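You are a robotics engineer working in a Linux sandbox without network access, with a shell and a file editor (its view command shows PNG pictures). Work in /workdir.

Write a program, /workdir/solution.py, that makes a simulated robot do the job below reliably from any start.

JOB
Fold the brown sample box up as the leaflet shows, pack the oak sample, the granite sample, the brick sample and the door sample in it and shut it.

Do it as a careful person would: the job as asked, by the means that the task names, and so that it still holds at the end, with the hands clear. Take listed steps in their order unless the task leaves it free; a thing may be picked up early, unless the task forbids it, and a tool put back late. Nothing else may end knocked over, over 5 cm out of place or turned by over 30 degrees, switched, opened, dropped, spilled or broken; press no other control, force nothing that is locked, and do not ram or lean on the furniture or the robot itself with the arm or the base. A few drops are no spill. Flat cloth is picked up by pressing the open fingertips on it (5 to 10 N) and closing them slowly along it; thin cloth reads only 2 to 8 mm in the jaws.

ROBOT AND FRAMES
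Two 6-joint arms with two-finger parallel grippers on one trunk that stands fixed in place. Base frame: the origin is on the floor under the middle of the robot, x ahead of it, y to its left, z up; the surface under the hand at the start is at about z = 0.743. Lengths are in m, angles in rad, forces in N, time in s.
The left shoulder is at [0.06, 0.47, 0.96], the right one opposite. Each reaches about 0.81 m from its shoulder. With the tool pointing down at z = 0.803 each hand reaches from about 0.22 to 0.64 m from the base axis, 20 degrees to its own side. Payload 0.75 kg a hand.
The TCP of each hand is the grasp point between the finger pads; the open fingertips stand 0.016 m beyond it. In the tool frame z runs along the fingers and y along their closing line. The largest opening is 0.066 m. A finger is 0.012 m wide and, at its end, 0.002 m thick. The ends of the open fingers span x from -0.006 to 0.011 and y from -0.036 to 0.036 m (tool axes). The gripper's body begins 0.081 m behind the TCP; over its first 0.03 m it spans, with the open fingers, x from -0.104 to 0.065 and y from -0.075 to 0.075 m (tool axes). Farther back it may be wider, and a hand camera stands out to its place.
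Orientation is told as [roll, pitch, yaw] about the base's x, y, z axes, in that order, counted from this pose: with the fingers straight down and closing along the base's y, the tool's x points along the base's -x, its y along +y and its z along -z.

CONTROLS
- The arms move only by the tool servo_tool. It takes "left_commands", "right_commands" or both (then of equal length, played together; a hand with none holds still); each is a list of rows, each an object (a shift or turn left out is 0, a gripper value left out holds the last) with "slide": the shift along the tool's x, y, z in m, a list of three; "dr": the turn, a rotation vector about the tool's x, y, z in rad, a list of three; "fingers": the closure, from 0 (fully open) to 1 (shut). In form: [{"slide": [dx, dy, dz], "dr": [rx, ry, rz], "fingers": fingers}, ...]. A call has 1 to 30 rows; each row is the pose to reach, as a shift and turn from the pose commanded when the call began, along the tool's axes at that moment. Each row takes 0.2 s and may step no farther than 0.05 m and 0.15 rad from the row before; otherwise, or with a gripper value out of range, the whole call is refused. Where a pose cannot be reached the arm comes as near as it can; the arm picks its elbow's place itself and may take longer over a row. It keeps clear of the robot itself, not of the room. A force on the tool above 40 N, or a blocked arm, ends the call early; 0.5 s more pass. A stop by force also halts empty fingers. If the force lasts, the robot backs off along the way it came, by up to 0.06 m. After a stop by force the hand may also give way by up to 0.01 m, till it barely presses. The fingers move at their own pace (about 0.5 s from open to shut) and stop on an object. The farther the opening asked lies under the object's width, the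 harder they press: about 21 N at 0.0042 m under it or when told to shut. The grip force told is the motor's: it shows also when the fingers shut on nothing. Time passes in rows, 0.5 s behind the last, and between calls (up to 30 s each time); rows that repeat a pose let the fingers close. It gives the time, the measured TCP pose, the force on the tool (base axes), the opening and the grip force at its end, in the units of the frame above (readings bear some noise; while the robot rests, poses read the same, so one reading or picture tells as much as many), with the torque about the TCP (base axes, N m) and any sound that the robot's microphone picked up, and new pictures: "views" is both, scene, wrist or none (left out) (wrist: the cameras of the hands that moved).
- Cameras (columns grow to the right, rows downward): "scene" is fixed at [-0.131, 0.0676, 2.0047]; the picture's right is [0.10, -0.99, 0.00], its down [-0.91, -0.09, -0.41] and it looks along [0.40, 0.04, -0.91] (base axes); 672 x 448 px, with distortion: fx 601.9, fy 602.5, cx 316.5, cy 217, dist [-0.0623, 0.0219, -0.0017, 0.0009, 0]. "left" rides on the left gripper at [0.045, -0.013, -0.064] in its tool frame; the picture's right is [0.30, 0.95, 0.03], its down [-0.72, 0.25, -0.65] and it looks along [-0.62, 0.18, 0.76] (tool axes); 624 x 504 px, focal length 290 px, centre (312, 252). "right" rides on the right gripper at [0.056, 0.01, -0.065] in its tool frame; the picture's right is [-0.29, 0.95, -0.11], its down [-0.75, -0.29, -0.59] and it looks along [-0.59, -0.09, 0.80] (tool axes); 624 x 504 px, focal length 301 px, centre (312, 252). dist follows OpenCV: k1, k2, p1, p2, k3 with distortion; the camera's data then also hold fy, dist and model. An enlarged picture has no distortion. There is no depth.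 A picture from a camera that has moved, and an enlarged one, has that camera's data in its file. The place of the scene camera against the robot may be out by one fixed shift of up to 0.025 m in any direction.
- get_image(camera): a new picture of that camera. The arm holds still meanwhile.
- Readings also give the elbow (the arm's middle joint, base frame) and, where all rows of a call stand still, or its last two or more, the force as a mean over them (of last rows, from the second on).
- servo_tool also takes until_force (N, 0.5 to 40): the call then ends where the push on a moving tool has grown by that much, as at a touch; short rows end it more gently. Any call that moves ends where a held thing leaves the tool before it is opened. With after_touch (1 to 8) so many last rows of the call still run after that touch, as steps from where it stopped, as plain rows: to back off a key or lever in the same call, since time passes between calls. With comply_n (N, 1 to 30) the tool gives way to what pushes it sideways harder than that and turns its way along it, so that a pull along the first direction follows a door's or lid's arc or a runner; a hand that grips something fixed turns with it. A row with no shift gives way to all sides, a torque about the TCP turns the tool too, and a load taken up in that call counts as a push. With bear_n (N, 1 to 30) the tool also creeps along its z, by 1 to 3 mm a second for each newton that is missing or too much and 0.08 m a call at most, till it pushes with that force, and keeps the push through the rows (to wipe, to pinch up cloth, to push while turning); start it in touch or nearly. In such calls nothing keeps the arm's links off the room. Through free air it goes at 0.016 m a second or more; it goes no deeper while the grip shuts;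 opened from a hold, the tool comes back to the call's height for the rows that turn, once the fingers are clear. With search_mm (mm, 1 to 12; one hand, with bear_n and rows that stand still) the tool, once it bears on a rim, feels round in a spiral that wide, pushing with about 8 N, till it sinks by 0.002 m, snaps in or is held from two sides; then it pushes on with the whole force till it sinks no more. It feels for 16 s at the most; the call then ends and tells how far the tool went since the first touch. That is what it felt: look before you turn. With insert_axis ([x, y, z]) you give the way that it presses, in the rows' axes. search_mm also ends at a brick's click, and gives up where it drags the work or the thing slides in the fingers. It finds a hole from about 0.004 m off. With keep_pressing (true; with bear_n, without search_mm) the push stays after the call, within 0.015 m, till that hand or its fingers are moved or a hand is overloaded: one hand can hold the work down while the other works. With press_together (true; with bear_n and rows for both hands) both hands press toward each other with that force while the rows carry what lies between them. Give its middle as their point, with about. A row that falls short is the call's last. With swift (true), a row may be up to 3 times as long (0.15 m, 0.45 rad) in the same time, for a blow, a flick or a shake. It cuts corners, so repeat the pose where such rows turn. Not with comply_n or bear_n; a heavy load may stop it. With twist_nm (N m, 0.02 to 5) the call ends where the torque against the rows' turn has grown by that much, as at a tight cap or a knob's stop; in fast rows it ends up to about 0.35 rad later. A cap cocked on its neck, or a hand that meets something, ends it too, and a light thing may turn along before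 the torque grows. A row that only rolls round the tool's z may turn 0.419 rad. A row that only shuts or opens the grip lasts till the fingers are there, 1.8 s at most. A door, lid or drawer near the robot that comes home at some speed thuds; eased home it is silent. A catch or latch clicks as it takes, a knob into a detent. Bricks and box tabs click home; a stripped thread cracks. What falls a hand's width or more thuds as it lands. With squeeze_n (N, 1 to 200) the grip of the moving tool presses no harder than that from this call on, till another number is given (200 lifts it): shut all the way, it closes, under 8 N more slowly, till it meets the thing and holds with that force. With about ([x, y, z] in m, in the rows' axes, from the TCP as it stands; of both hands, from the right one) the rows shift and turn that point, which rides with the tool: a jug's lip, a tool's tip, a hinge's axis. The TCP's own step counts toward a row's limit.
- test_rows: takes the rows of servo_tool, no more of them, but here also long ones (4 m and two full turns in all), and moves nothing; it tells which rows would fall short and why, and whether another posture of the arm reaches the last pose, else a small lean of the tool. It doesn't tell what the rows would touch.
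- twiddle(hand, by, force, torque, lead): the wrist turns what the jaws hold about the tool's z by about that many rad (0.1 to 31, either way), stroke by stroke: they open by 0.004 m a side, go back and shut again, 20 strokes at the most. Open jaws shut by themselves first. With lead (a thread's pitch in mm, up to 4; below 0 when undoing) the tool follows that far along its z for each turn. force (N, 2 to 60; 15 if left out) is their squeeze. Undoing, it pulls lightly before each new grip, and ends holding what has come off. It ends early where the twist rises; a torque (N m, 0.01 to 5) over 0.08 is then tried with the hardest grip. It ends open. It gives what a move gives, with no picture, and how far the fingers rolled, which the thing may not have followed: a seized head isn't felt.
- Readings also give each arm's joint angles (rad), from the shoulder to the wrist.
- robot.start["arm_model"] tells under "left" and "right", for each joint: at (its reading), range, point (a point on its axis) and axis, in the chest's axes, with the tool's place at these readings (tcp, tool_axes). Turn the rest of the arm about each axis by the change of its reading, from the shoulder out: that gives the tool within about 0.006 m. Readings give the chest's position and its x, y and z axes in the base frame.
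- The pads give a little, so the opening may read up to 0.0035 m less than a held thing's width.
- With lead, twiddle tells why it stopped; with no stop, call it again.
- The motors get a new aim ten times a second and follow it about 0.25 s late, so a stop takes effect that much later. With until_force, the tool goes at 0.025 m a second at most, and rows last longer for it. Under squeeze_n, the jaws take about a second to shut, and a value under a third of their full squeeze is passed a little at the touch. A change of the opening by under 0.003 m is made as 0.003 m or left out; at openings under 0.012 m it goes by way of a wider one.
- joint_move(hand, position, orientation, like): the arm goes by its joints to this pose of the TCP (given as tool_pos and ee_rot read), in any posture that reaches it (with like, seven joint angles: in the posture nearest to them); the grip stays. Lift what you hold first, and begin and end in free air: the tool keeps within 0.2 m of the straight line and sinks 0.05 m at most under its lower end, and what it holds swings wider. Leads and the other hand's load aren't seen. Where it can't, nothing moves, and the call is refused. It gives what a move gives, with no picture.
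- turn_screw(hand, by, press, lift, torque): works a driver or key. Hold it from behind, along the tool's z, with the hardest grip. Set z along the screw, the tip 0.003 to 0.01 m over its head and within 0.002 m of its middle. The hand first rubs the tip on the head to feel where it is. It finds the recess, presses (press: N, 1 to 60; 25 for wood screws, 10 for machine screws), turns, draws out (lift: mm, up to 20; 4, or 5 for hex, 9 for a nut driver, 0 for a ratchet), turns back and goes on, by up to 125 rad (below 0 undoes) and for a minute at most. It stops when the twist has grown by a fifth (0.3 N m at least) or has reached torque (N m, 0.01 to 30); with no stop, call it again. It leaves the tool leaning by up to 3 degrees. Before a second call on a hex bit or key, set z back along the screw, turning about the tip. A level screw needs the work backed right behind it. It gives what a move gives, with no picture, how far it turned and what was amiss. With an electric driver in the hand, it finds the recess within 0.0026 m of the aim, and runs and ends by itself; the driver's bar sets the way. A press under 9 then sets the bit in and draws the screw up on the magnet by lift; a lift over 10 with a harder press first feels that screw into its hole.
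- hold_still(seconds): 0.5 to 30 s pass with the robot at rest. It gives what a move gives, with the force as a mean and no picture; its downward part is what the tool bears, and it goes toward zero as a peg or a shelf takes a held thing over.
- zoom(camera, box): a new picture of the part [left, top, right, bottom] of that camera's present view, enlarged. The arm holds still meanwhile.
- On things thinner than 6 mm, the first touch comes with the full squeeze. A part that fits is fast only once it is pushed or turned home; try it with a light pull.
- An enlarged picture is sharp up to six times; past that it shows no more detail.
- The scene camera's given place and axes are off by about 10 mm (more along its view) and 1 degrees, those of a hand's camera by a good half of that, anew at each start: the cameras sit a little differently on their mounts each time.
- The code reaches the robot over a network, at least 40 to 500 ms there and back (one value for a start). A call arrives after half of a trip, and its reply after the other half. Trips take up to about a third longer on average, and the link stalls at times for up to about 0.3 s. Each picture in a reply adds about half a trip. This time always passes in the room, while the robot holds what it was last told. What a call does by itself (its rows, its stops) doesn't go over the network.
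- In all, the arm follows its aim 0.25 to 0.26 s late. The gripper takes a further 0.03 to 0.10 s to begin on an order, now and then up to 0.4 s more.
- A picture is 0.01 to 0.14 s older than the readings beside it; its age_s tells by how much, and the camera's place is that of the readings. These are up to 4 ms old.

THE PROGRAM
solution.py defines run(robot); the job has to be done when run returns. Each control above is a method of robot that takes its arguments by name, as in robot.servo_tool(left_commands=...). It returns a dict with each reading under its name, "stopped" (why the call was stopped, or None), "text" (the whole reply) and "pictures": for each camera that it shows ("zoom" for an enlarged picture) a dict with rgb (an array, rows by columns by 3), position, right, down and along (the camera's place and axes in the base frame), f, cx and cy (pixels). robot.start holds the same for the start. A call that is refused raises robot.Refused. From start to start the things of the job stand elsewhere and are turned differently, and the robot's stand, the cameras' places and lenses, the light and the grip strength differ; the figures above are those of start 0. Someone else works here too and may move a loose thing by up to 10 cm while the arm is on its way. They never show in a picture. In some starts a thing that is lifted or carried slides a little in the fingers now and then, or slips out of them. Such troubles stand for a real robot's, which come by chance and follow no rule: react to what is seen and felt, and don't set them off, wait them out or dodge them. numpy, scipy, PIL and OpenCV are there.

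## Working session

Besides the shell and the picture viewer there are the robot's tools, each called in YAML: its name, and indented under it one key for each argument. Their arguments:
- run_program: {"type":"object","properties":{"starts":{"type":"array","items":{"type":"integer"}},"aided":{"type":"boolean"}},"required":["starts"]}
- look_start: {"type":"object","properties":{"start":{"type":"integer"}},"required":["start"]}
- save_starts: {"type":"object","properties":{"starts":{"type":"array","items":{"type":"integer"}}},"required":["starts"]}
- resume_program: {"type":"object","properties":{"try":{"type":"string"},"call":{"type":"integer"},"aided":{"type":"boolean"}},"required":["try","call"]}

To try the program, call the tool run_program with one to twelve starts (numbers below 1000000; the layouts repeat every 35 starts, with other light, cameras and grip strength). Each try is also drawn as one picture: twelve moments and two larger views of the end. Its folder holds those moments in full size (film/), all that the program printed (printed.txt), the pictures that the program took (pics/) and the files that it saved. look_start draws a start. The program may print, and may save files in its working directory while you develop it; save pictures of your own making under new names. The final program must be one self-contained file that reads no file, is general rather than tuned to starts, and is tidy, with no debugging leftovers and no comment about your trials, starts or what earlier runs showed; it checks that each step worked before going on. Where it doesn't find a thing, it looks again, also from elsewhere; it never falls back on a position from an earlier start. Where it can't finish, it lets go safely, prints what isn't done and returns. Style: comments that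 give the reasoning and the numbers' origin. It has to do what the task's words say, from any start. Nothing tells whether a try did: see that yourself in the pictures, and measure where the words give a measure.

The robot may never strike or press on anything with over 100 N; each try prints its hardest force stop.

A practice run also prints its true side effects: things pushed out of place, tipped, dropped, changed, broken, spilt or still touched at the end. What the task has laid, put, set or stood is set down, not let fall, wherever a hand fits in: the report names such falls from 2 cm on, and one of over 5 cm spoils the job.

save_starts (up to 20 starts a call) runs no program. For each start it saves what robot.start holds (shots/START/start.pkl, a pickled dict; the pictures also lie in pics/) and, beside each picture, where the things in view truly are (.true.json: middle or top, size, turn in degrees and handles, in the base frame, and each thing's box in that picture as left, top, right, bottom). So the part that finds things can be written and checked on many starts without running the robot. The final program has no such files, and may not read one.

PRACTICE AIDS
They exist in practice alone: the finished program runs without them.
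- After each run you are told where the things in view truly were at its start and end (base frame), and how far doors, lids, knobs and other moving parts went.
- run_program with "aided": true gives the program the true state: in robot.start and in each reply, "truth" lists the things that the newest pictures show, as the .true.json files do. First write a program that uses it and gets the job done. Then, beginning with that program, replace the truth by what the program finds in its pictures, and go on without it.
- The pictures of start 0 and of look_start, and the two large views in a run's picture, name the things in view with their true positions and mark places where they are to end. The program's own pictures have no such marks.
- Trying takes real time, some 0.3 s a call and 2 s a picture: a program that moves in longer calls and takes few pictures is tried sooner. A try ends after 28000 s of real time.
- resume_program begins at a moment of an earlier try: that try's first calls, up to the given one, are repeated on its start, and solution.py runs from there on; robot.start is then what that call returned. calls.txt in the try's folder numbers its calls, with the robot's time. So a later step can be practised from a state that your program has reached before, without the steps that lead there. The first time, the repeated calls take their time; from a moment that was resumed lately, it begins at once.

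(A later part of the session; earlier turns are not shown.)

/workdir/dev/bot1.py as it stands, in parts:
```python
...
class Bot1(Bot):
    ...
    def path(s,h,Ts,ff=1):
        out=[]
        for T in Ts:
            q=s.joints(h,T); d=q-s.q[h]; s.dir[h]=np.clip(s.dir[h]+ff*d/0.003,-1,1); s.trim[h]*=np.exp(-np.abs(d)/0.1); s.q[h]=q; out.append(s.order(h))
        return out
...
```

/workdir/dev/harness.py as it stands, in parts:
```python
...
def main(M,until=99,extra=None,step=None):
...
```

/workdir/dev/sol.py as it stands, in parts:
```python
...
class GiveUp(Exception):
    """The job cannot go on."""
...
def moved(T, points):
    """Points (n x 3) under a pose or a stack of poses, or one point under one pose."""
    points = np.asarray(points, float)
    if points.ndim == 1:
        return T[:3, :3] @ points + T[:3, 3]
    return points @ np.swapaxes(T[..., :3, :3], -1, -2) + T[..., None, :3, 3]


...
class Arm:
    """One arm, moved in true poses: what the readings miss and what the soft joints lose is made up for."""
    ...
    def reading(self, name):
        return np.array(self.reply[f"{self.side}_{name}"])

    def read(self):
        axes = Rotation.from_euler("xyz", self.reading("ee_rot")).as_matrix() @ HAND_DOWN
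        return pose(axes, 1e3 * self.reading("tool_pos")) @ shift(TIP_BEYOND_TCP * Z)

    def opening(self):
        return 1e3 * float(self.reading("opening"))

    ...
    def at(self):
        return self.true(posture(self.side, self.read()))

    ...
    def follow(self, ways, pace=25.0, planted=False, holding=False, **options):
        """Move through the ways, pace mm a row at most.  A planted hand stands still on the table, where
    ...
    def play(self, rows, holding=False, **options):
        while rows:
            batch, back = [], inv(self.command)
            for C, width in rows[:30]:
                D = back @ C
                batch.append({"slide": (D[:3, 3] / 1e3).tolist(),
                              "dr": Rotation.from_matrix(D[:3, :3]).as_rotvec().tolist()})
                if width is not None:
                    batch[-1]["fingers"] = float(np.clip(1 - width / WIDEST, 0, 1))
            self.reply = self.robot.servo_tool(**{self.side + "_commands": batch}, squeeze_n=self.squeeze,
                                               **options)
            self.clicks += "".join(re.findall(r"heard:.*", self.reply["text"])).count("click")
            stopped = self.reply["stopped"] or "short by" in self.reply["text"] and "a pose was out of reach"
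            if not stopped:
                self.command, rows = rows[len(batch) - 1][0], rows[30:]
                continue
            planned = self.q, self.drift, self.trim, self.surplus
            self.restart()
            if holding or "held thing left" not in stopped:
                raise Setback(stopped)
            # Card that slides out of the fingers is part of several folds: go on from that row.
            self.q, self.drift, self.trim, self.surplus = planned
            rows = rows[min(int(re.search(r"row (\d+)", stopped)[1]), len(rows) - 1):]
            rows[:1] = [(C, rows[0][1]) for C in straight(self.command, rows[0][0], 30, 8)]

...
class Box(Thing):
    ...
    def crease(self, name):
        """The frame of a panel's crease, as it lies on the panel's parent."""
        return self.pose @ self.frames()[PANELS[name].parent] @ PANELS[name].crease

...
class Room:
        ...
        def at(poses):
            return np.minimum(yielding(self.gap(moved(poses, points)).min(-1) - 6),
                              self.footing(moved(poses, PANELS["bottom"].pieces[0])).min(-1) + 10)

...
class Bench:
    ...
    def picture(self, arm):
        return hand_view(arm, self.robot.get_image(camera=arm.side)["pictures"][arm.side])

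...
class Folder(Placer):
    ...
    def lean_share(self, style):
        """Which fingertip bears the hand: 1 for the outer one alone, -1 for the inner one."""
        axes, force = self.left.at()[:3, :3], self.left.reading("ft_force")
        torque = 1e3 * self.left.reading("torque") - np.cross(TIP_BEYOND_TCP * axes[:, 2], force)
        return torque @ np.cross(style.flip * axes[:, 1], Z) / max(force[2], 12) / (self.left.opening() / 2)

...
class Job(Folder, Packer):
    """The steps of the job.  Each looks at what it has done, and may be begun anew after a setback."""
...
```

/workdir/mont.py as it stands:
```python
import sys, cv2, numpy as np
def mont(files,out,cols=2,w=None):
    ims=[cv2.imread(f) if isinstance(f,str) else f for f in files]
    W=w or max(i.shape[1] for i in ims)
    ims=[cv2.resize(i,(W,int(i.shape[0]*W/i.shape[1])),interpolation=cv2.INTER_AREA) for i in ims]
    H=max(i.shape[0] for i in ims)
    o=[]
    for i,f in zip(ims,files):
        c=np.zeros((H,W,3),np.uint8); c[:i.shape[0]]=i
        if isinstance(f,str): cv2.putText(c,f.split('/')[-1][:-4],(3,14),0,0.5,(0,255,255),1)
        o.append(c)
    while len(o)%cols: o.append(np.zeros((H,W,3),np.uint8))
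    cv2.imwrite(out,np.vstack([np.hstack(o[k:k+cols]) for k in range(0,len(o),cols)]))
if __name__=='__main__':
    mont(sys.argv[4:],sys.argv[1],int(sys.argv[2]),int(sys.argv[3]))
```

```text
truly, at the end (base frame, m): brown sample box middle [0.399, 0.28, 0.739], turned 15.0 degrees; brown sample box left back ear middle [0.314, 0.339, 0.767], turned to 89.5 degrees (shut 90.0, open 0.0); brown sample box back wall middle [0.378, 0.36, 0.767], turned to 87.9 degrees (shut 90.0, open 0.0); brown sample box lid middle [0.397, 0.287, 0.791], turned to 94.6 degrees (shut 90.0, open 0.0); brown sample box left lid wing middle [0.31, 0.261, 0.769], turned to 92.6 degrees (shut 90.0, open 0.0); brown sample box left side middle [0.306, 0.255, 0.767], turned to 89.7 degrees (shut 90.0, open 0.0); brown sample box right lid wing middle [0.484, 0.307, 0.77], turned to 97.0 degrees (shut 90.0, open 0.0); brown sample box right side middle [0.493, 0.305, 0.767], turned to 89.7 degrees (shut 90.0, open 0.0); brown sample box wall top middle [0.419, 0.204, 0.795], turned to 81.0 degrees (shut 90.0, open 0.0); brown sample box lid flap middle [0.417, 0.212, 0.764], turned to 85.3 degrees (shut 90.0, open 0.0); brown sample box inner wall middle [0.418, 0.208, 0.768], turned to 98.2 degrees (shut 90.0, open 0.0); brown sample box front wall middle [0.42, 0.201, 0.767], turned to 89.6 degrees (shut 90.0, open 0.0); air scrubber switch middle [0.394, -0.347, 0.61], turned to -0.0 degrees (shut 0.0, open 50.0)
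truly, parts that move: brown sample box left side turns from 90 (shut) to 0 (open) degrees: 0 at the start, 0 to 144.1 on the way, 89.7 at the end; brown sample box back wall turns from 90 (shut) to 0 (open) degrees: -0 at the start, -2 to 90.6 on the way, 87.9 at the end; brown sample box front wall turns from 90 (shut) to 0 (open) degrees: -0 at the start, -0 to 91.2 on the way, 89.6 at the end; brown sample box left back ear turns from 90 (shut) to 0 (open) degrees: 0 at the start, -17.9 to 148.2 on the way, 89.5 at the end; brown sample box left front ear turns from 90 (shut) to 0 (open) degrees: -0 at the start, -17.7 to 140.7 on the way, 89.6 at the end; brown sample box wall top turns from 90 (shut) to 0 (open) degrees: -0 at the start, -0 to 97.8 on the way, 81 at the end; brown sample box right side turns from 90 (shut) to 0 (open) degrees: 0 at the start, 0 to 144.9 on the way, 89.7 at the end; brown sample box inner wall turns from 90 (shut) to 0 (open) degrees: -0 at the start, -0 to 108.8 on the way, 98.2 at the end
Setback while trying to fold the far side: stopped in row 1 (left hand): the force on the tool passed its limit at 40 N (the readings are from after the stop); the commanded pose is now the measured one.
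Setback while trying to pack sample 4 of 4: a sample is no longer where it was.
Setback while trying to pack sample 4 of 4: a sample is no longer where it was.
The box is folded, packed and shut.

start 218: the program ran to its end; ended at 2618 s after 1043 calls; force stops 0; side effects: none; picture: runs/114_start218/film.png
truly, at the start (base frame, m): brown sample box middle [0.358, 0.203, 0.739], turned -26.0 degrees; oak sample middle [0.433, -0.176, 0.748], turned 143.0 degrees; brown sample box inside top [0.359, 0.205, 0.74], turned -26.0 degrees; granite sample middle [0.426, -0.064, 0.747], turned 55.0 degrees; brick sample middle [0.549, -0.153, 0.747], turned -112.0 degrees; door sample middle [0.259, -0.125, 0.747], turned 76.0 degrees; brown sample box front wall middle [0.309, 0.106, 0.739], turned to -0.0 degrees (shut 90.0, open 0.0); brown sample box wall top middle [0.295, 0.078, 0.739], turned to -0.0 degrees (shut 90.0, open 0.0); brown sample box inner wall middle [0.282, 0.051, 0.739], turned to -0.0 degrees (shut 90.0, open 0.0); brown sample box right front ear middle [0.421, 0.052, 0.739], turned to -0.0 degrees (shut 90.0, open 0.0); brown sample box right side middle [0.469, 0.148, 0.739], turned to 0.0 degrees (shut 90.0, open 0.0); brown sample box left front ear middle [0.199, 0.162, 0.739], turned to -0.0 degrees (shut 90.0, open 0.0); brown sample box left side middle [0.247, 0.259, 0.739], turned to 0.0 degrees (shut 90.0, open 0.0); brown sample box back wall middle [0.407, 0.301, 0.739], turned to -0.0 degrees (shut 90.0, open 0.0); brown sample box right back ear middle [0.517, 0.244, 0.739], turned to 0.0 degrees (shut 90.0, open 0.0); brown sample box left back ear middle [0.295, 0.355, 0.739], turned to 0.0 degrees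 (shut 90.0, open 0.0)
truly, at the end (base frame, m): brown sample box middle [0.401, 0.276, 0.739], turned 15.0 degrees; brown sample box left back ear middle [0.315, 0.334, 0.766], turned to 90.6 degrees (shut 90.0, open 0.0); brown sample box back wall middle [0.379, 0.356, 0.766], turned to 87.9 degrees (shut 90.0, open 0.0); brown sample box lid middle [0.399, 0.283, 0.791], turned to 94.2 degrees (shut 90.0, open 0.0); brown sample box left lid wing middle [0.312, 0.257, 0.77], turned to 92.9 degrees (shut 90.0, open 0.0); brown sample box left side middle [0.307, 0.252, 0.766], turned to 89.7 degrees (shut 90.0, open 0.0); brown sample box wall top middle [0.421, 0.201, 0.794], turned to 83.9 degrees (shut 90.0, open 0.0); brown sample box right side middle [0.494, 0.301, 0.766], turned to 89.7 degrees (shut 90.0, open 0.0); brown sample box left front ear middle [0.356, 0.183, 0.766], turned to 89.6 degrees (shut 90.0, open 0.0); brown sample box lid flap middle [0.419, 0.209, 0.765], turned to 85.6 degrees (shut 90.0, open 0.0); brown sample box inner wall middle [0.42, 0.204, 0.767], turned to 95.3 degrees (shut 90.0, open 0.0); brown sample box front wall middle [0.422, 0.197, 0.766], turned to 89.5 degrees (shut 90.0, open 0.0); air scrubber switch middle [0.356, -0.385, 0.61], turned to -0.0 degrees (shut 0.0, open 50.0)
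truly, parts that move: brown sample box front wall turns from 90 (shut) to 0 (open) degrees: -0 at the start, -0 to 91.1 on the way, 89.5 at the end; brown sample box wall top turns from 90 (shut) to 0 (open) degrees: -0 at the start, -0 to 98.5 on the way, 83.9 at the end; brown sample box inner wall turns from 90 (shut) to 0 (open) degrees: -0 at the start, -0.1 to 108.2 on the way, 95.3 at the end; brown sample box right front ear turns from 90 (shut) to 0 (open) degrees: -0 at the start, -24.5 to 141.8 on the way, 89.6 at the end; brown sample box right side turns from 90 (shut) to 0 (open) degrees: 0 at the start, 0 to 146.6 on the way, 89.7 at the end; brown sample box left front ear turns from 90 (shut) to 0 (open) degrees: -0 at the start, -20 to 139.9 on the way, 89.6 at the end; brown sample box left side turns from 90 (shut) to 0 (open) degrees: 0 at the start, 0 to 145 on the way, 89.7 at the end; brown sample box back wall turns from 90 (shut) to 0 (open) degrees: -0 at the start, -2.3 to 90.5 on the way, 87.9 at the end
The box is folded, packed and shut.

start 219: the program ran to its end; ended at 2665 s after 1031 calls; force stops 0; side effects: none; picture: runs/114_start219/film.png
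truly, at the start (base frame, m): brown sample box middle [0.374, 0.169, 0.739], turned 12.0 degrees; oak sample middle [0.455, -0.081, 0.749], turned -154.0 degrees; brown sample box inside top [0.374, 0.17, 0.74], turned 12.0 degrees; granite sample middle [0.353, -0.097, 0.747], turned -83.0 degrees; brick sample middle [0.376, -0.216, 0.747], turned 25.0 degrees; door sample middle [0.602, -0.145, 0.746], turned 61.0 degrees; brown sample box inner wall middle [0.41, 0.002, 0.739], turned to -0.0 degrees (shut 90.0, open 0.0); brown sample box left front ear middle [0.276, 0.038, 0.739], turned to -0.0 degrees (shut 90.0, open 0.0); brown sample box wall top middle [0.404, 0.032, 0.739], turned to -0.0 degrees (shut 90.0, open 0.0); brown sample box front wall middle [0.397, 0.062, 0.739], turned to -0.0 degrees (shut 90.0, open 0.0); brown sample box left side middle [0.253, 0.143, 0.739], turned to 0.0 degrees (shut 90.0, open 0.0); brown sample box left back ear middle [0.231, 0.248, 0.739], turned to 0.0 degrees (shut 90.0, open 0.0); brown sample box back wall middle [0.352, 0.276, 0.739], turned to -0.0 degrees (shut 90.0, open 0.0); brown sample box right front ear middle [0.518, 0.089, 0.739], turned to -0.0 degrees (shut 90.0, open 0.0); brown sample box right side middle [0.496, 0.195, 0.739], turned to 0.0 degrees (shut 90.0, open 0.0); brown sample box left lid wing middle [0.219, 0.357, 0.739], turned to 0.0 degrees (shut 90.0, open 0.0)
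truly, at the end (base frame, m): brown sample box middle [0.377, 0.264, 0.739], turned 16.0 degrees; brown sample box left back ear middle [0.291, 0.321, 0.767], turned to 90.1 degrees (shut 90.0, open 0.0); brown sample box back wall middle [0.354, 0.343, 0.767], turned to 87.8 degrees (shut 90.0, open 0.0); brown sample box lid middle [0.375, 0.271, 0.791], turned to 94.3 degrees (shut 90.0, open 0.0); brown sample box left lid wing middle [0.288, 0.244, 0.77], turned to 92.8 degrees (shut 90.0, open 0.0); brown sample box left side middle [0.283, 0.238, 0.767], turned to 89.7 degrees (shut 90.0, open 0.0); brown sample box right side middle [0.47, 0.29, 0.767], turned to 89.7 degrees (shut 90.0, open 0.0); brown sample box wall top middle [0.398, 0.188, 0.794], turned to 82.8 degrees (shut 90.0, open 0.0); brown sample box lid flap middle [0.395, 0.196, 0.765], turned to 85.5 degrees (shut 90.0, open 0.0); brown sample box left front ear middle [0.333, 0.17, 0.767], turned to 89.6 degrees (shut 90.0, open 0.0); brown sample box inner wall middle [0.397, 0.192, 0.768], turned to 96.4 degrees (shut 90.0, open 0.0); brown sample box front wall middle [0.398, 0.185, 0.767], turned to 89.5 degrees (shut 90.0, open 0.0); air scrubber switch middle [0.507, -0.42, 0.61], turned to -0.0 degrees (shut 0.0, open 50.0)
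truly, parts that move: brown sample box inner wall turns from 90 (shut) to 0 (open) degrees: -0 at the start, -0.2 to 109.1 on the way, 96.4 at the end; brown sample box left front ear turns from 90 (shut) to 0 (open) degrees: -0 at the start, -19.6 to 141.8 on the way, 89.6 at the end; brown sample box wall top turns from 90 (shut) to 0 (open) degrees: -0 at the start, -0 to 97.5 on the way, 82.8 at the end; brown sample box front wall turns from 90 (shut) to 0 (open) degrees: -0 at the start, -0.2 to 91 on the way, 89.5 at the end; brown sample box left side turns from 90 (shut) to 0 (open) degrees: 0 at the start, 0 to 144.8 on the way, 89.7 at the end; brown sample box left back ear turns from 90 (shut) to 0 (open) degrees: 0 at the start, -19.8 to 150.1 on the way, 90.1 at the end; brown sample box back wall turns from 90 (shut) to 0 (open) degrees: -0 at the start, -2 to 90.5 on the way, 87.8 at the end; brown sample box right front ear turns from 90 (shut) to 0 (open) degrees: -0 at the start, -23.3 to 141.2 on the way, 89.6 at the end
The box is folded, packed and shut.

start 220: the program ran to its end; ended at 2542 s after 987 calls; force stops 1, the hardest at 40 N; side effects: none; picture: runs/114_start220/film.png
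truly, at the start (base frame, m): brown sample box middle [0.423, 0.291, 0.741], turned 9.0 degrees; oak sample middle [0.287, 0.071, 0.75], turned -29.0 degrees; brown sample box inside top [0.423, 0.292, 0.742], turned 9.0 degrees; granite sample middle [0.424, -0.006, 0.75], turned -90.0 degrees; brick sample middle [0.646, 0.113, 0.749], turned 13.0 degrees; door sample middle [0.538, -0.031, 0.748], turned -27.0 degrees; brown sample box left side middle [0.301, 0.271, 0.741], turned to 0.0 degrees (shut 90.0, open 0.0); brown sample box back wall middle [0.406, 0.399, 0.741], turned to -0.0 degrees (shut 90.0, open 0.0); brown sample box front wall middle [0.441, 0.183, 0.741], turned to -0.0 degrees (shut 90.0, open 0.0); brown sample box left back ear middle [0.284, 0.377, 0.741], turned to 0.0 degrees (shut 90.0, open 0.0); brown sample box right side middle [0.546, 0.31, 0.741], turned to 0.0 degrees (shut 90.0, open 0.0); brown sample box wall top middle [0.446, 0.152, 0.741], turned to -0.0 degrees (shut 90.0, open 0.0); brown sample box left front ear middle [0.318, 0.165, 0.741], turned to -0.0 degrees (shut 90.0, open 0.0); brown sample box right back ear middle [0.529, 0.417, 0.741], turned to 0.0 degrees (shut 90.0, open 0.0); brown sample box inner wall middle [0.451, 0.122, 0.741], turned to -0.0 degrees (shut 90.0, open 0.0); brown sample box right front ear middle [0.563, 0.204, 0.741], turned to -0.0 degrees (shut 90.0, open 0.0)
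truly, at the end (base frame, m): brown sample box left back ear middle [0.309, 0.327, 0.769], turned to 89.5 degrees (shut 90.0, open 0.0); brown sample box back wall middle [0.37, 0.357, 0.769], turned to 87.8 degrees (shut 90.0, open 0.0); brown sample box lid middle [0.398, 0.287, 0.793], turned to 94.3 degrees (shut 90.0, open 0.0); brown sample box left lid wing middle [0.314, 0.25, 0.772], turned to 90.6 degrees (shut 90.0, open 0.0); brown sample box left side middle [0.312, 0.244, 0.769], turned to 89.7 degrees (shut 90.0, open 0.0); brown sample box right side middle [0.491, 0.317, 0.769], turned to 89.7 degrees (shut 90.0, open 0.0); brown sample box wall top middle [0.431, 0.208, 0.796], turned to 82.9 degrees (shut 90.0, open 0.0); brown sample box lid flap middle [0.428, 0.215, 0.767], turned to 85.6 degrees (shut 90.0, open 0.0); brown sample box inner wall middle [0.429, 0.211, 0.77], turned to 96.3 degrees (shut 90.0, open 0.0); brown sample box front wall middle [0.432, 0.205, 0.769], turned to 89.5 degrees (shut 90.0, open 0.0); leaflet middle [0.68, 0.453, 0.872], turned -82.0 degrees
truly, parts that move: brown sample box left side turns from 90 (shut) to 0 (open) degrees: 0 at the start, 0 to 145.5 on the way, 89.7 at the end; brown sample box back wall turns from 90 (shut) to 0 (open) degrees: -0 at the start, -1.9 to 90.6 on the way, 87.8 at the end; brown sample box front wall turns from 90 (shut) to 0 (open) degrees: -0 at the start, -0.4 to 91.2 on the way, 89.5 at the end; brown sample box left back ear turns from 90 (shut) to 0 (open) degrees: 0 at the start, -21.6 to 148.7 on the way, 89.5 at the end; brown sample box right side turns from 90 (shut) to 0 (open) degrees: 0 at the start, 0 to 146.3 on the way, 89.7 at the end; brown sample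 box wall top turns from 90 (shut) to 0 (open) degrees: -0 at the start, -0 to 97.2 on the way, 82.9 at the end; brown sample box left front ear turns from 90 (shut) to 0 (open) degrees: -0 at the start, -21.4 to 139.7 on the way, 89.6 at the end; brown sample box right back ear turns from 90 (shut) to 0 (open) degrees: 0 at the start, -23.9 to 148.8 on the way, 89.5 at the end
Setback while trying to fold the near side: stopped in row 6 (left hand): the force on the tool passed its limit at 40 N (the readings are from after the stop); the commanded pose is now the measured one.
Setback while trying to pack sample 4 of 4: the fingers have not got hold of a sample.
The box is folded, packed and shut.
```

```bash
cd /workdir; cat dev/ends.py; python3 dev/ends.py 114 1
```

```text
"""ends.py RUN: for each start, the last hand pictures before the lid is closed and the last picture of all"""
import sys,glob,cv2,numpy as np
rows=[]
for d in sorted(glob.glob(f'/workdir/runs/{sys.argv[1]}_*')):
    fs=sorted(glob.glob(d+'/pics/*_left.png'),key=lambda f:int(f.split('/')[-1].split('_')[0]))
    def red(f):
        im=cv2.imread(f).astype(float)[40:330,120:560]; return ((im[...,2]>1.9*im[...,1])&(im[...,2]>60)).sum()
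    k=max([k for k in range(len(fs)-14,len(fs)) if red(fs[k])>1500],default=len(fs)-1)
    k-=int(sys.argv[2]) if len(sys.argv)>2 else 0
    r=np.hstack([cv2.resize(cv2.imread(f),(312,252),interpolation=cv2.INTER_AREA) for f in (fs[k],fs[-1])])
    cv2.putText(r,d.split('_')[-1],(5,245),0,.6,(0,255,255),2); rows.append(r)
rows+=[0*rows[0]]*(-len(rows)%3)
cv2.imwrite('/workdir/tmp/o.png',np.vstack([np.hstack(rows[k:k+3]) for k in range(0,len(rows),3)]))
```

View /workdir/tmp/o.png

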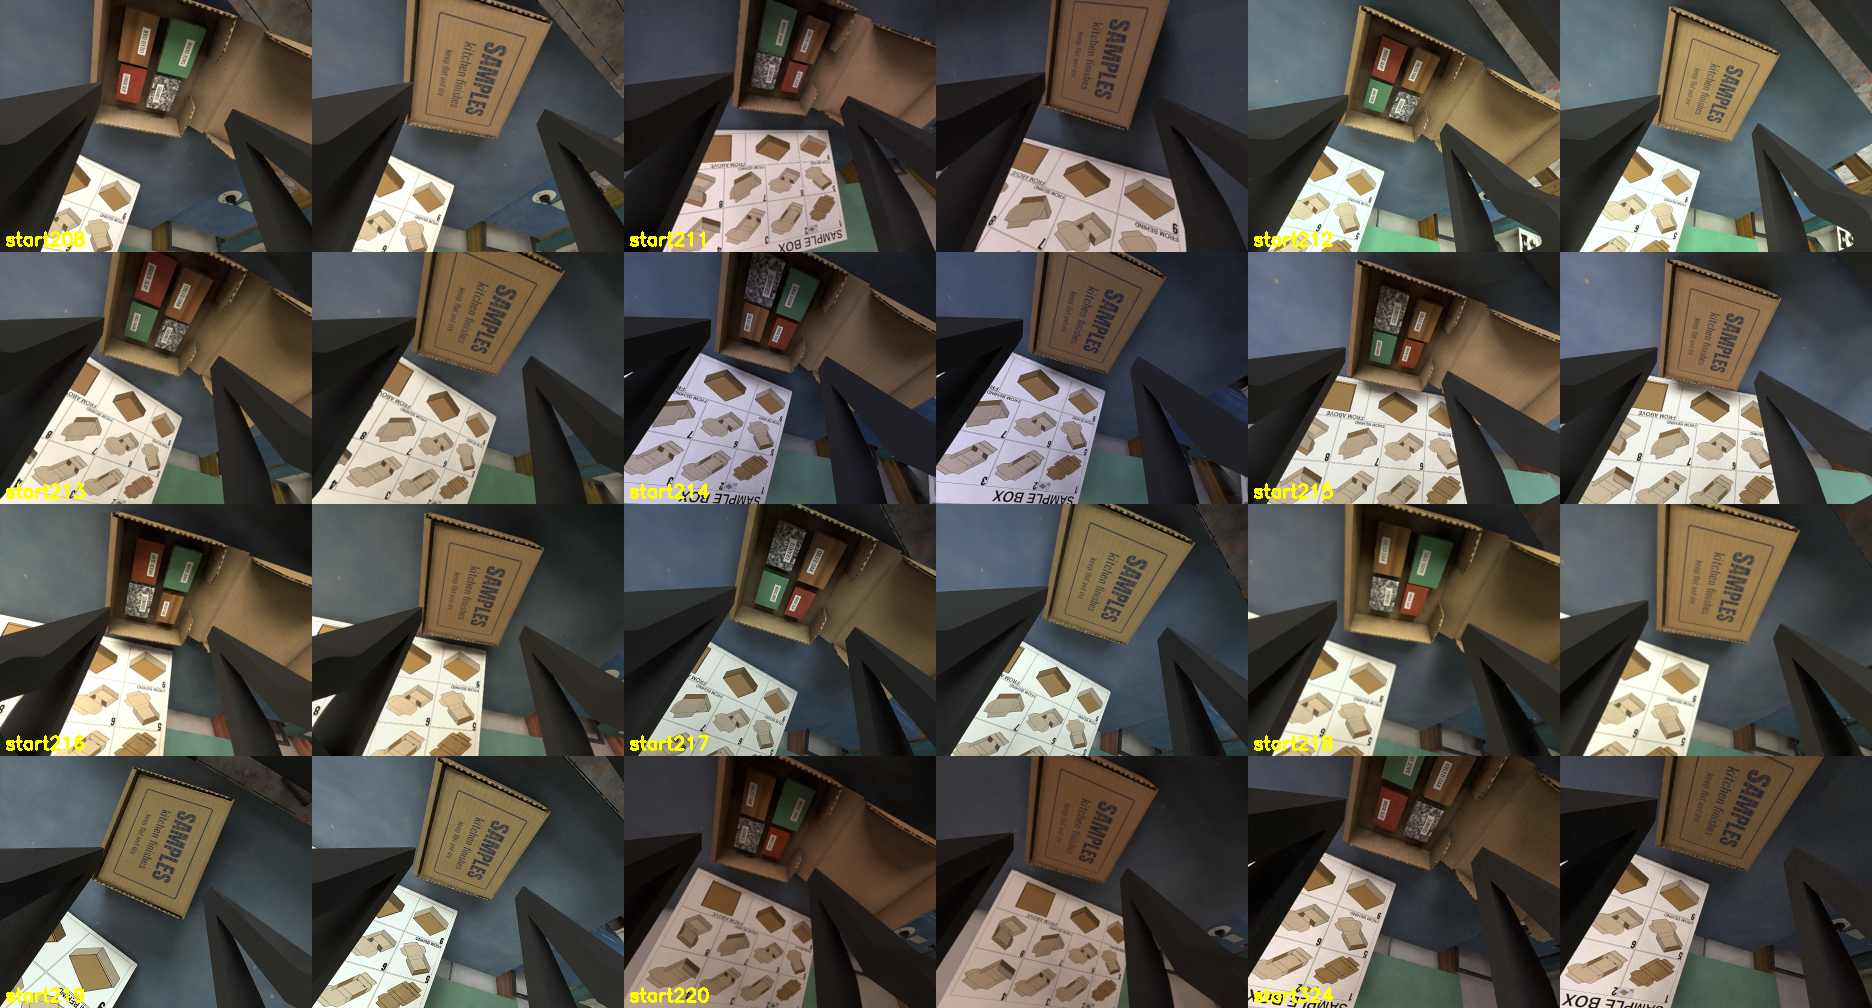

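```bash
cd /workdir && python3 - <<'E'
import glob
from mont import mont
def fs(r,c='left'): return sorted(glob.glob(f'runs/114_start{r}/pics/*_{c}.png'),key=lambda f:int(f.split('/')[-1].split('_')[0]))
a=fs(219); b=fs(215); print(len(b),[f.split('/')[-1][:-9] for f in b[20:190]])
n=lambda f:int(f.split('/')[-1].split('_')[0])
mid=[f for f in b if 500<n(f)<640]
mont([a[-5],a[-4]]+mid[:10],'tmp/o.png',4,400)
E
sed -n 505,560p runs/114_start215/calls.txt | tr '\n' ';' | sed 's/servo_tool/s/g;s/get_image/IMG/g'
```

```text
316 ['174', '177', '190', '192', '195', '204', '206', '209', '231', '234', '236', '240', '275', '277', '279', '282', '312', '315', '317', '319', '352', '356', '358', '360', '386', '389', '391', '393', '419', '422', '425', '427', '452', '456', '458', '460', '486', '489', '491', '493', '519', '522', '524', '527', '529', '532', '558', '561', '563', '566', '591', '594', '596', '599', '624', '627', '629', '631', '657', '660', '662', '664', '690', '693', '695', '697', '723', '726', '728', '730', '756', '759', '761', '763', '788', '791', '793', '796', '821', '824', '826', '829', '831', '835', '860', '863', '865', '867', '893', '896', '898', '900', '925', '928', '930', '933', '958', '961', '963', '965', '990', '994', '996', '998', '1023', '1026', '1028', '1030', '1056', '1059', '1061', '1063', '1088', '1091', '1093', '1095', '1121', '1124', '1126', '1129', '1131', '1134', '1159', '1162', '1165', '1167', '1192', '1195', '1197', '1199', '1224', '1227', '1230', '1232', '1257', '1260', '1262', '1264', '1289', '1292', '1294', '1297', '1322', '1325', '1327', '1329', '1354', '1357', '1359', '1361', '1385', '1388', '1390', '1393', '1428', '1430', '1432', '1435', '1437', '1439', '1454', '1456', '1458', '1470', '1472', '1474', '1476', '1491', '1493', '1496']
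505 1002.6 s s;506 1002.9 s IMG;507 1010.6 s s;508 1012.0 s s;509 1012.2 s IMG;510 1017.6 s s;511 1017.8 s IMG;512 1026.8 s s;513 1027.0 s IMG;514 1028.5 s s;515 1029.8 s s;516 1031.0 s s;517 1032.1 s s;518 1033.3 s s;519 1034.4 s s;520 1035.6 s s;521 1036.8 s s;522 1037.9 s s;523 1039.3 s s;524 1040.3 s s;525 1041.4 s s;526 1042.3 s s;527 1043.3 s s;528 1044.3 s s;529 1045.2 s s;530 1046.2 s s;531 1047.1 s s;532 1048.0 s s;533 1049.0 s s;534 1051.0 s s;535 1051.9 s s;536 1054.0 s s;537 1056.8 s s;538 1057.0 s IMG;539 1064.9 s s;540 1066.2 s s;541 1066.5 s IMG;542 1071.8 s s;543 1072.1 s IMG;544 1081.0 s s;545 1081.3 s IMG;546 1082.8 s s;547 1084.2 s s;548 1085.3 s s;549 1086.5 s s;550 1087.6 s s;551 1088.8 s s;552 1089.9 s s;553 1091.1 s s;554 1092.2 s s;555 1093.6 s s;556 1094.5 s s;557 1095.7 s s;558 1096.6 s s;559 1097.5 s s;560 1098.5 s s;
```

View /workdir/tmp/o.png

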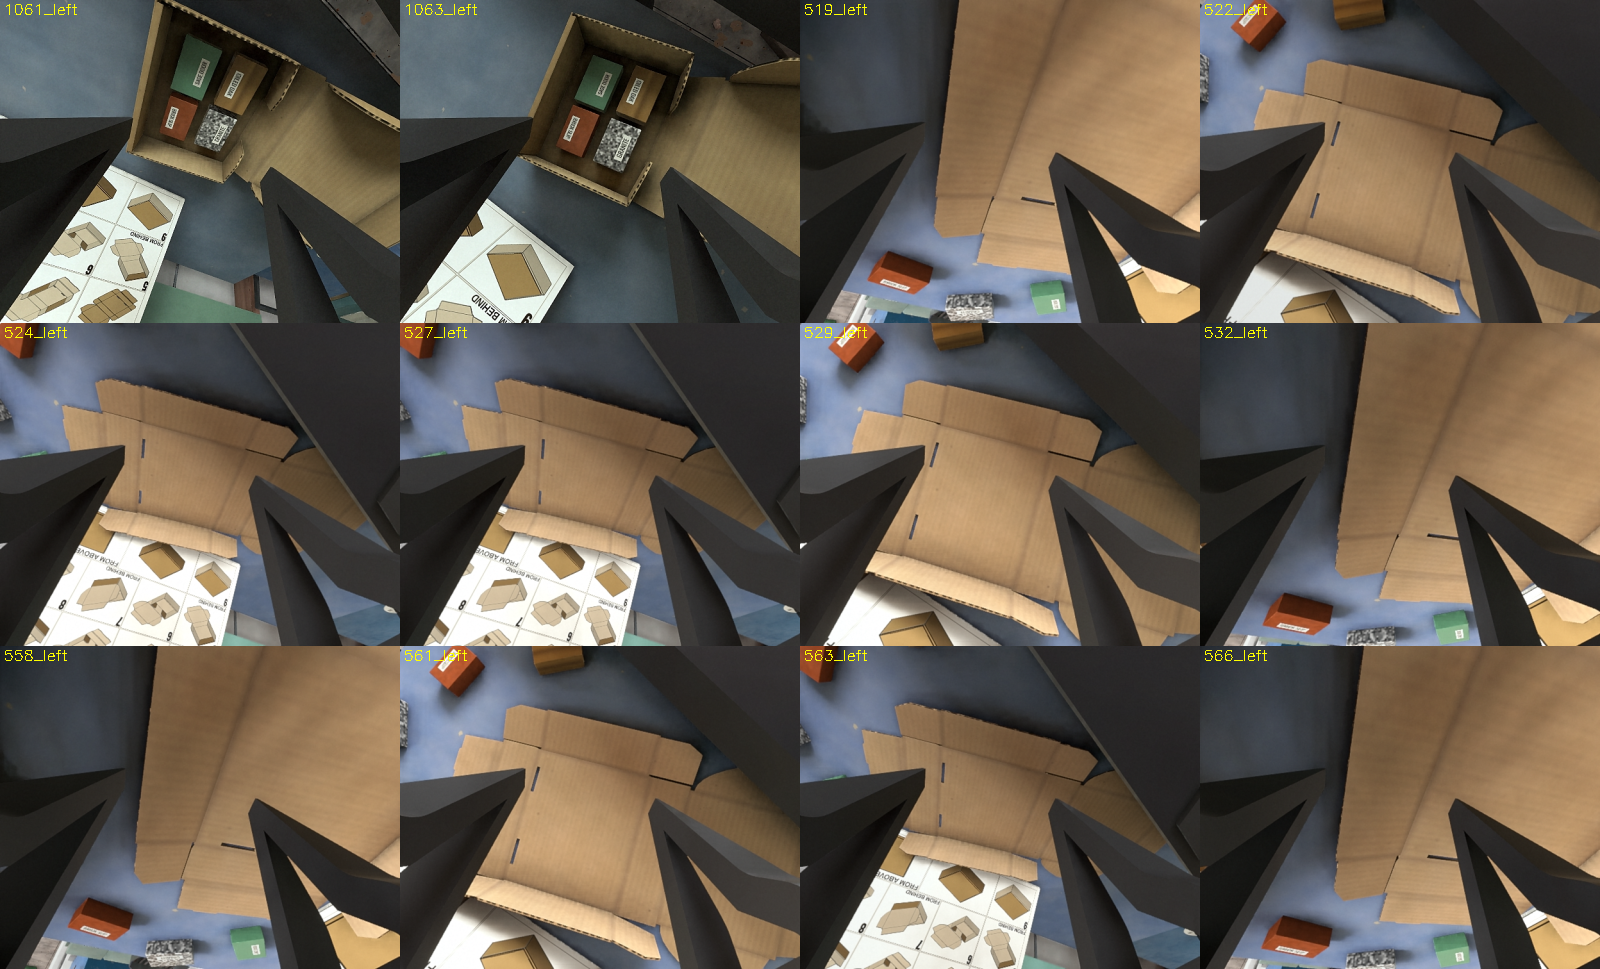

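```bash
cd /workdir && cmp solution.py tmp/sol_114.py && cat > tmp/stub_pry.py <<'E'
import sys; sys.path.insert(0,'/workdir/dev')
import sol, harness
from sol import *
run=harness.main(sol,until=4)
pry=Job.pry_up; follow=Arm.follow
def p(j,name):
    P=harness.P; P.pries=P.__dict__.get('pries',0)+(name=='near side')
    if P.pries>5: raise GiveUp('enough')
    P.name=name; P.ref=None
    try: return pry(j,name)
    finally: P.name=None
def f(a,ways,*x,**k):
    follow(a,ways,*x,**k); P=harness.P
    if P.__dict__.get('name')=='near side' and sys._getframe(1).f_code.co_name=='bear' and k.get('planted'):
        j=P.job; F=a.reading('ft_force'); o=a.opening(); g=a.reading('grasp_force'); L=sys._getframe(3).f_locals; sh=j.lean_share(L['style'])
        C=j.box.crease(P.name); tips=moved(inv(C)@a.at(),[[0,o/2,0],[0,-o/2,0]])[::L['style'].flip,::2]
        if P.pries in (2,3): j.picture(a)
        b=P.truth['brown sample box']; c=np.array(b['centre'])*1e3; P.ref=c if P.ref is None else P.ref
        P.say('spy t%.1f'%L['tilt'],'F',(F@C[:3,:3]).round(),'sh %.1f o%.1f g%.0f'%(sh,o,g),tips.round(1).tolist(),'ls',P.ang.get('ls'),'box',((c-P.ref)@C[:3,:3]).round(),b.get('tilt'))
Job.pry_up=p; Arm.follow=f
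E
cp tmp/stub_pry.py solution.py; python3 -c "import solution"; python3 - <<'E'
import glob,re,collections
# pries needed per flap in the aided logs
c=collections.defaultdict(list)
for f in sorted(glob.glob('/workdir/runs/09[5-9]_*/log.txt')+glob.glob('/workdir/runs/10[0-6]_*/log.txt')+glob.glob('/workdir/runs/113_*/log.txt')):
    s=open(f).read()
    for n in ('far side','near side','far wing','near wing','tuck'):
        k=s.count('pry_up '+n+'\n')
        if k: c[n].append(k)
for n,v in c.items(): print(n,sorted(collections.Counter(v).items()))
E
```

```text
far side [(1, 3), (2, 42), (3, 2), (4, 1)]
near side [(1, 3), (2, 39), (3, 6)]
far wing [(1, 13), (2, 21), (3, 2), (4, 1)]
near wing [(1, 8), (2, 24), (3, 4), (6, 1)]
tuck [(1, 29), (2, 6), (3, 1), (4, 1)]
```

run_program:
  starts: [215,321]
  aided: true

```text
start 215: the program ran to its end; ended at 855 s after 368 calls; force stops 0; side effects: none; picture: runs/115_start215/film.png
truly, at the start (base frame, m): brown sample box middle [0.272, 0.373, 0.741], turned 15.0 degrees; oak sample middle [0.224, 0.11, 0.751], turned -34.0 degrees; brown sample box inside top [0.271, 0.374, 0.743], turned 15.0 degrees; granite sample middle [0.481, 0.004, 0.749], turned -130.0 degrees; brick sample middle [0.347, 0.022, 0.75], turned 6.0 degrees; door sample middle [0.418, 0.178, 0.749], turned -130.0 degrees; brown sample box front wall middle [0.3, 0.267, 0.741], turned to -0.0 degrees (shut 90.0, open 0.0); brown sample box wall top middle [0.308, 0.237, 0.741], turned to -0.0 degrees (shut 90.0, open 0.0); brown sample box right side middle [0.392, 0.405, 0.741], turned to 0.0 degrees (shut 90.0, open 0.0); brown sample box right front ear middle [0.42, 0.301, 0.741], turned to -0.0 degrees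 (shut 90.0, open 0.0); brown sample box inner wall middle [0.316, 0.208, 0.741], turned to -0.0 degrees (shut 90.0, open 0.0); brown sample box back wall middle [0.243, 0.478, 0.741], turned to -0.0 degrees (shut 90.0, open 0.0); brown sample box right back ear middle [0.364, 0.509, 0.741], turned to 0.0 degrees (shut 90.0, open 0.0); leaflet middle [0.598, 0.392, 0.872], turned -74.0 degrees; brown sample box lid middle [0.216, 0.579, 0.741], turned to 0.0 degrees (shut 90.0, open 0.0); brown sample box right lid wing middle [0.325, 0.611, 0.741], turned to 0.0 degrees (shut 90.0, open 0.0)
truly, at the end (base frame, m): brown sample box middle [0.364, 0.303, 0.741], turned 18.0 degrees; oak sample middle [0.224, 0.11, 0.751], turned -34.0 degrees; brown sample box inside top [0.363, 0.305, 0.743], turned 18.0 degrees; granite sample middle [0.481, 0.004, 0.749], turned -130.0 degrees; brick sample middle [0.347, 0.022, 0.75], turned 6.0 degrees; door sample middle [0.548, 0.109, 0.749], turned 151.0 degrees; brown sample box left side middle [0.27, 0.273, 0.769], turned to 87.1 degrees (shut 90.0, open 0.0); brown sample box left front ear middle [0.298, 0.17, 0.768], turned to -9.9 degrees (shut 90.0, open 0.0); brown sample box left back ear middle [0.233, 0.374, 0.769], turned to -10.1 degrees (shut 90.0, open 0.0); brown sample box front wall middle [0.397, 0.199, 0.741], turned to 0.4 degrees (shut 90.0, open 0.0); brown sample box back wall middle [0.33, 0.407, 0.741], turned to -0.3 degrees (shut 90.0, open 0.0); brown sample box wall top middle [0.406, 0.17, 0.741], turned to -0.0 degrees (shut 90.0, open 0.0); brown sample box inner wall middle [0.416, 0.141, 0.742], turned to -0.0 degrees (shut 90.0, open 0.0); brown sample box left lid wing middle [0.19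, 0.475, 0.741], turned to 0.5 degrees (shut 90.0, open 0.0); brown sample box right side middle [0.458, 0.333, 0.769], turned to 85.2 degrees (shut 90.0, open 0.0); brown sample box right front ear middle [0.492, 0.231, 0.768], turned to -3.9 degrees (shut 90.0, open 0.0)
truly, parts that move: brown sample box front wall turns from 90 (shut) to 0 (open) degrees: -0 at the start, -0 to 1 on the way, 0.4 at the end; brown sample box wall top turns from 90 (shut) to 0 (open) degrees: -0 at the start, -0 to -0 on the way, -0 at the end; brown sample box right side turns from 90 (shut) to 0 (open) degrees: 0 at the start, 0 to 144.2 on the way, 85.2 at the end; brown sample box right front ear turns from 90 (shut) to 0 (open) degrees: -0 at the start, -18 to -0 on the way, -3.9 at the end; brown sample box inner wall turns from 90 (shut) to 0 (open) degrees: -0 at the start, -0 to -0 on the way, -0 at the end; brown sample box back wall turns from 90 (shut) to 0 (open) degrees: -0 at the start, -1.2 to 0.3 on the way, -0.3 at the end; brown sample box right back ear turns from 90 (shut) to 0 (open) degrees: 0 at the start, -18.3 to 0 on the way, -6.5 at the end; brown sample box lid turns from 90 (shut) to 0 (open) degrees: 0 at the start, -0.5 to 0.2 on the way, 0.2 at the end

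start 321: the program ran to its end; ended at 731 s after 373 calls; force stops 0; side effects: none; picture: runs/115_start321/film.png
truly, at the start (base frame, m): brown sample box middle [0.388, 0.204, 0.75], turned 12.0 degrees; oak sample middle [0.331, -0.03, 0.759], turned 3.0 degrees; brown sample box inside top [0.387, 0.206, 0.751], turned 12.0 degrees; granite sample middle [0.53, -0.139, 0.758], turned 94.0 degrees; brick sample middle [0.373, -0.168, 0.758], turned -6.0 degrees; door sample middle [0.459, -0.071, 0.758], turned -29.0 degrees; brown sample box left side middle [0.266, 0.178, 0.75], turned to 0.0 degrees (shut 90.0, open 0.0); brown sample box front wall middle [0.411, 0.097, 0.75], turned to -0.0 degrees (shut 90.0, open 0.0); brown sample box back wall middle [0.364, 0.311, 0.75], turned to -0.0 degrees (shut 90.0, open 0.0); brown sample box wall top middle [0.418, 0.067, 0.75], turned to -0.0 degrees (shut 90.0, open 0.0); brown sample box left front ear middle [0.29, 0.072, 0.75], turned to -0.0 degrees (shut 90.0, open 0.0); brown sample box right side middle [0.509, 0.231, 0.75], turned to 0.0 degrees (shut 90.0, open 0.0); brown sample box left back ear middle [0.243, 0.283, 0.75], turned to 0.0 degrees (shut 90.0, open 0.0); brown sample box inner wall middle [0.424, 0.038, 0.75], turned to -0.0 degrees (shut 90.0, open 0.0); brown sample box right front ear middle [0.532, 0.126, 0.75], turned to -0.0 degrees (shut 90.0, open 0.0); brown sample box right back ear middle [0.486, 0.336, 0.75], turned to 0.0 degrees (shut 90.0, open 0.0)
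truly, at the end (base frame, m): brown sample box middle [0.44, 0.224, 0.75], turned 17.0 degrees; oak sample middle [0.331, -0.03, 0.759], turned 3.0 degrees; brown sample box inside top [0.439, 0.226, 0.751], turned 17.0 degrees; granite sample middle [0.53, -0.139, 0.758], turned 94.0 degrees; brick sample middle [0.373, -0.168, 0.758], turned -6.0 degrees; door sample middle [0.459, -0.071, 0.758], turned -29.0 degrees; brown sample box left side middle [0.346, 0.195, 0.777], turned to 86.3 degrees (shut 90.0, open 0.0); brown sample box left front ear middle [0.374, 0.092, 0.777], turned to -8.6 degrees (shut 90.0, open 0.0); brown sample box left back ear middle [0.31, 0.296, 0.777], turned to -8.8 degrees (shut 90.0, open 0.0); brown sample box front wall middle [0.473, 0.12, 0.75], turned to 0.4 degrees (shut 90.0, open 0.0); brown sample box back wall middle [0.407, 0.329, 0.75], turned to -0.2 degrees (shut 90.0, open 0.0); brown sample box wall top middle [0.482, 0.091, 0.75], turned to 0.0 degrees (shut 90.0, open 0.0); brown sample box inner wall middle [0.491, 0.062, 0.75], turned to -0.0 degrees (shut 90.0, open 0.0); brown sample box left lid wing middle [0.267, 0.398, 0.75], turned to 0.0 degrees (shut 90.0, open 0.0); brown sample box right side middle [0.534, 0.254, 0.777], turned to 86.2 degrees (shut 90.0, open 0.0); brown sample box right front ear middle [0.571, 0.153, 0.777], turned to -10.6 degrees (shut 90.0, open 0.0)
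truly, parts that move: brown sample box left side turns from 90 (shut) to 0 (open) degrees: 0 at the start, 0 to 145.3 on the way, 86.3 at the end; brown sample box front wall turns from 90 (shut) to 0 (open) degrees: -0 at the start, -0 to 0.4 on the way, 0.4 at the end; brown sample box back wall turns from 90 (shut) to 0 (open) degrees: -0 at the start, -0.4 to -0 on the way, -0.2 at the end; brown sample box wall top turns from 90 (shut) to 0 (open) degrees: -0 at the start, -0 to -0 on the way, 0 at the end; brown sample box left front ear turns from 90 (shut) to 0 (open) degrees: -0 at the start, -20.8 to 0.2 on the way, -8.6 at the end; brown sample box right side turns from 90 (shut) to 0 (open) degrees: 0 at the start, 0 to 146.6 on the way, 86.2 at the end; brown sample box left back ear turns from 90 (shut) to 0 (open) degrees: 0 at the start, -21 to 0.1 on the way, -8.8 at the end; brown sample box inner wall turns from 90 (shut) to 0 (open) degrees: -0 at the start, -0 to -0 on the way, -0 at the end
```

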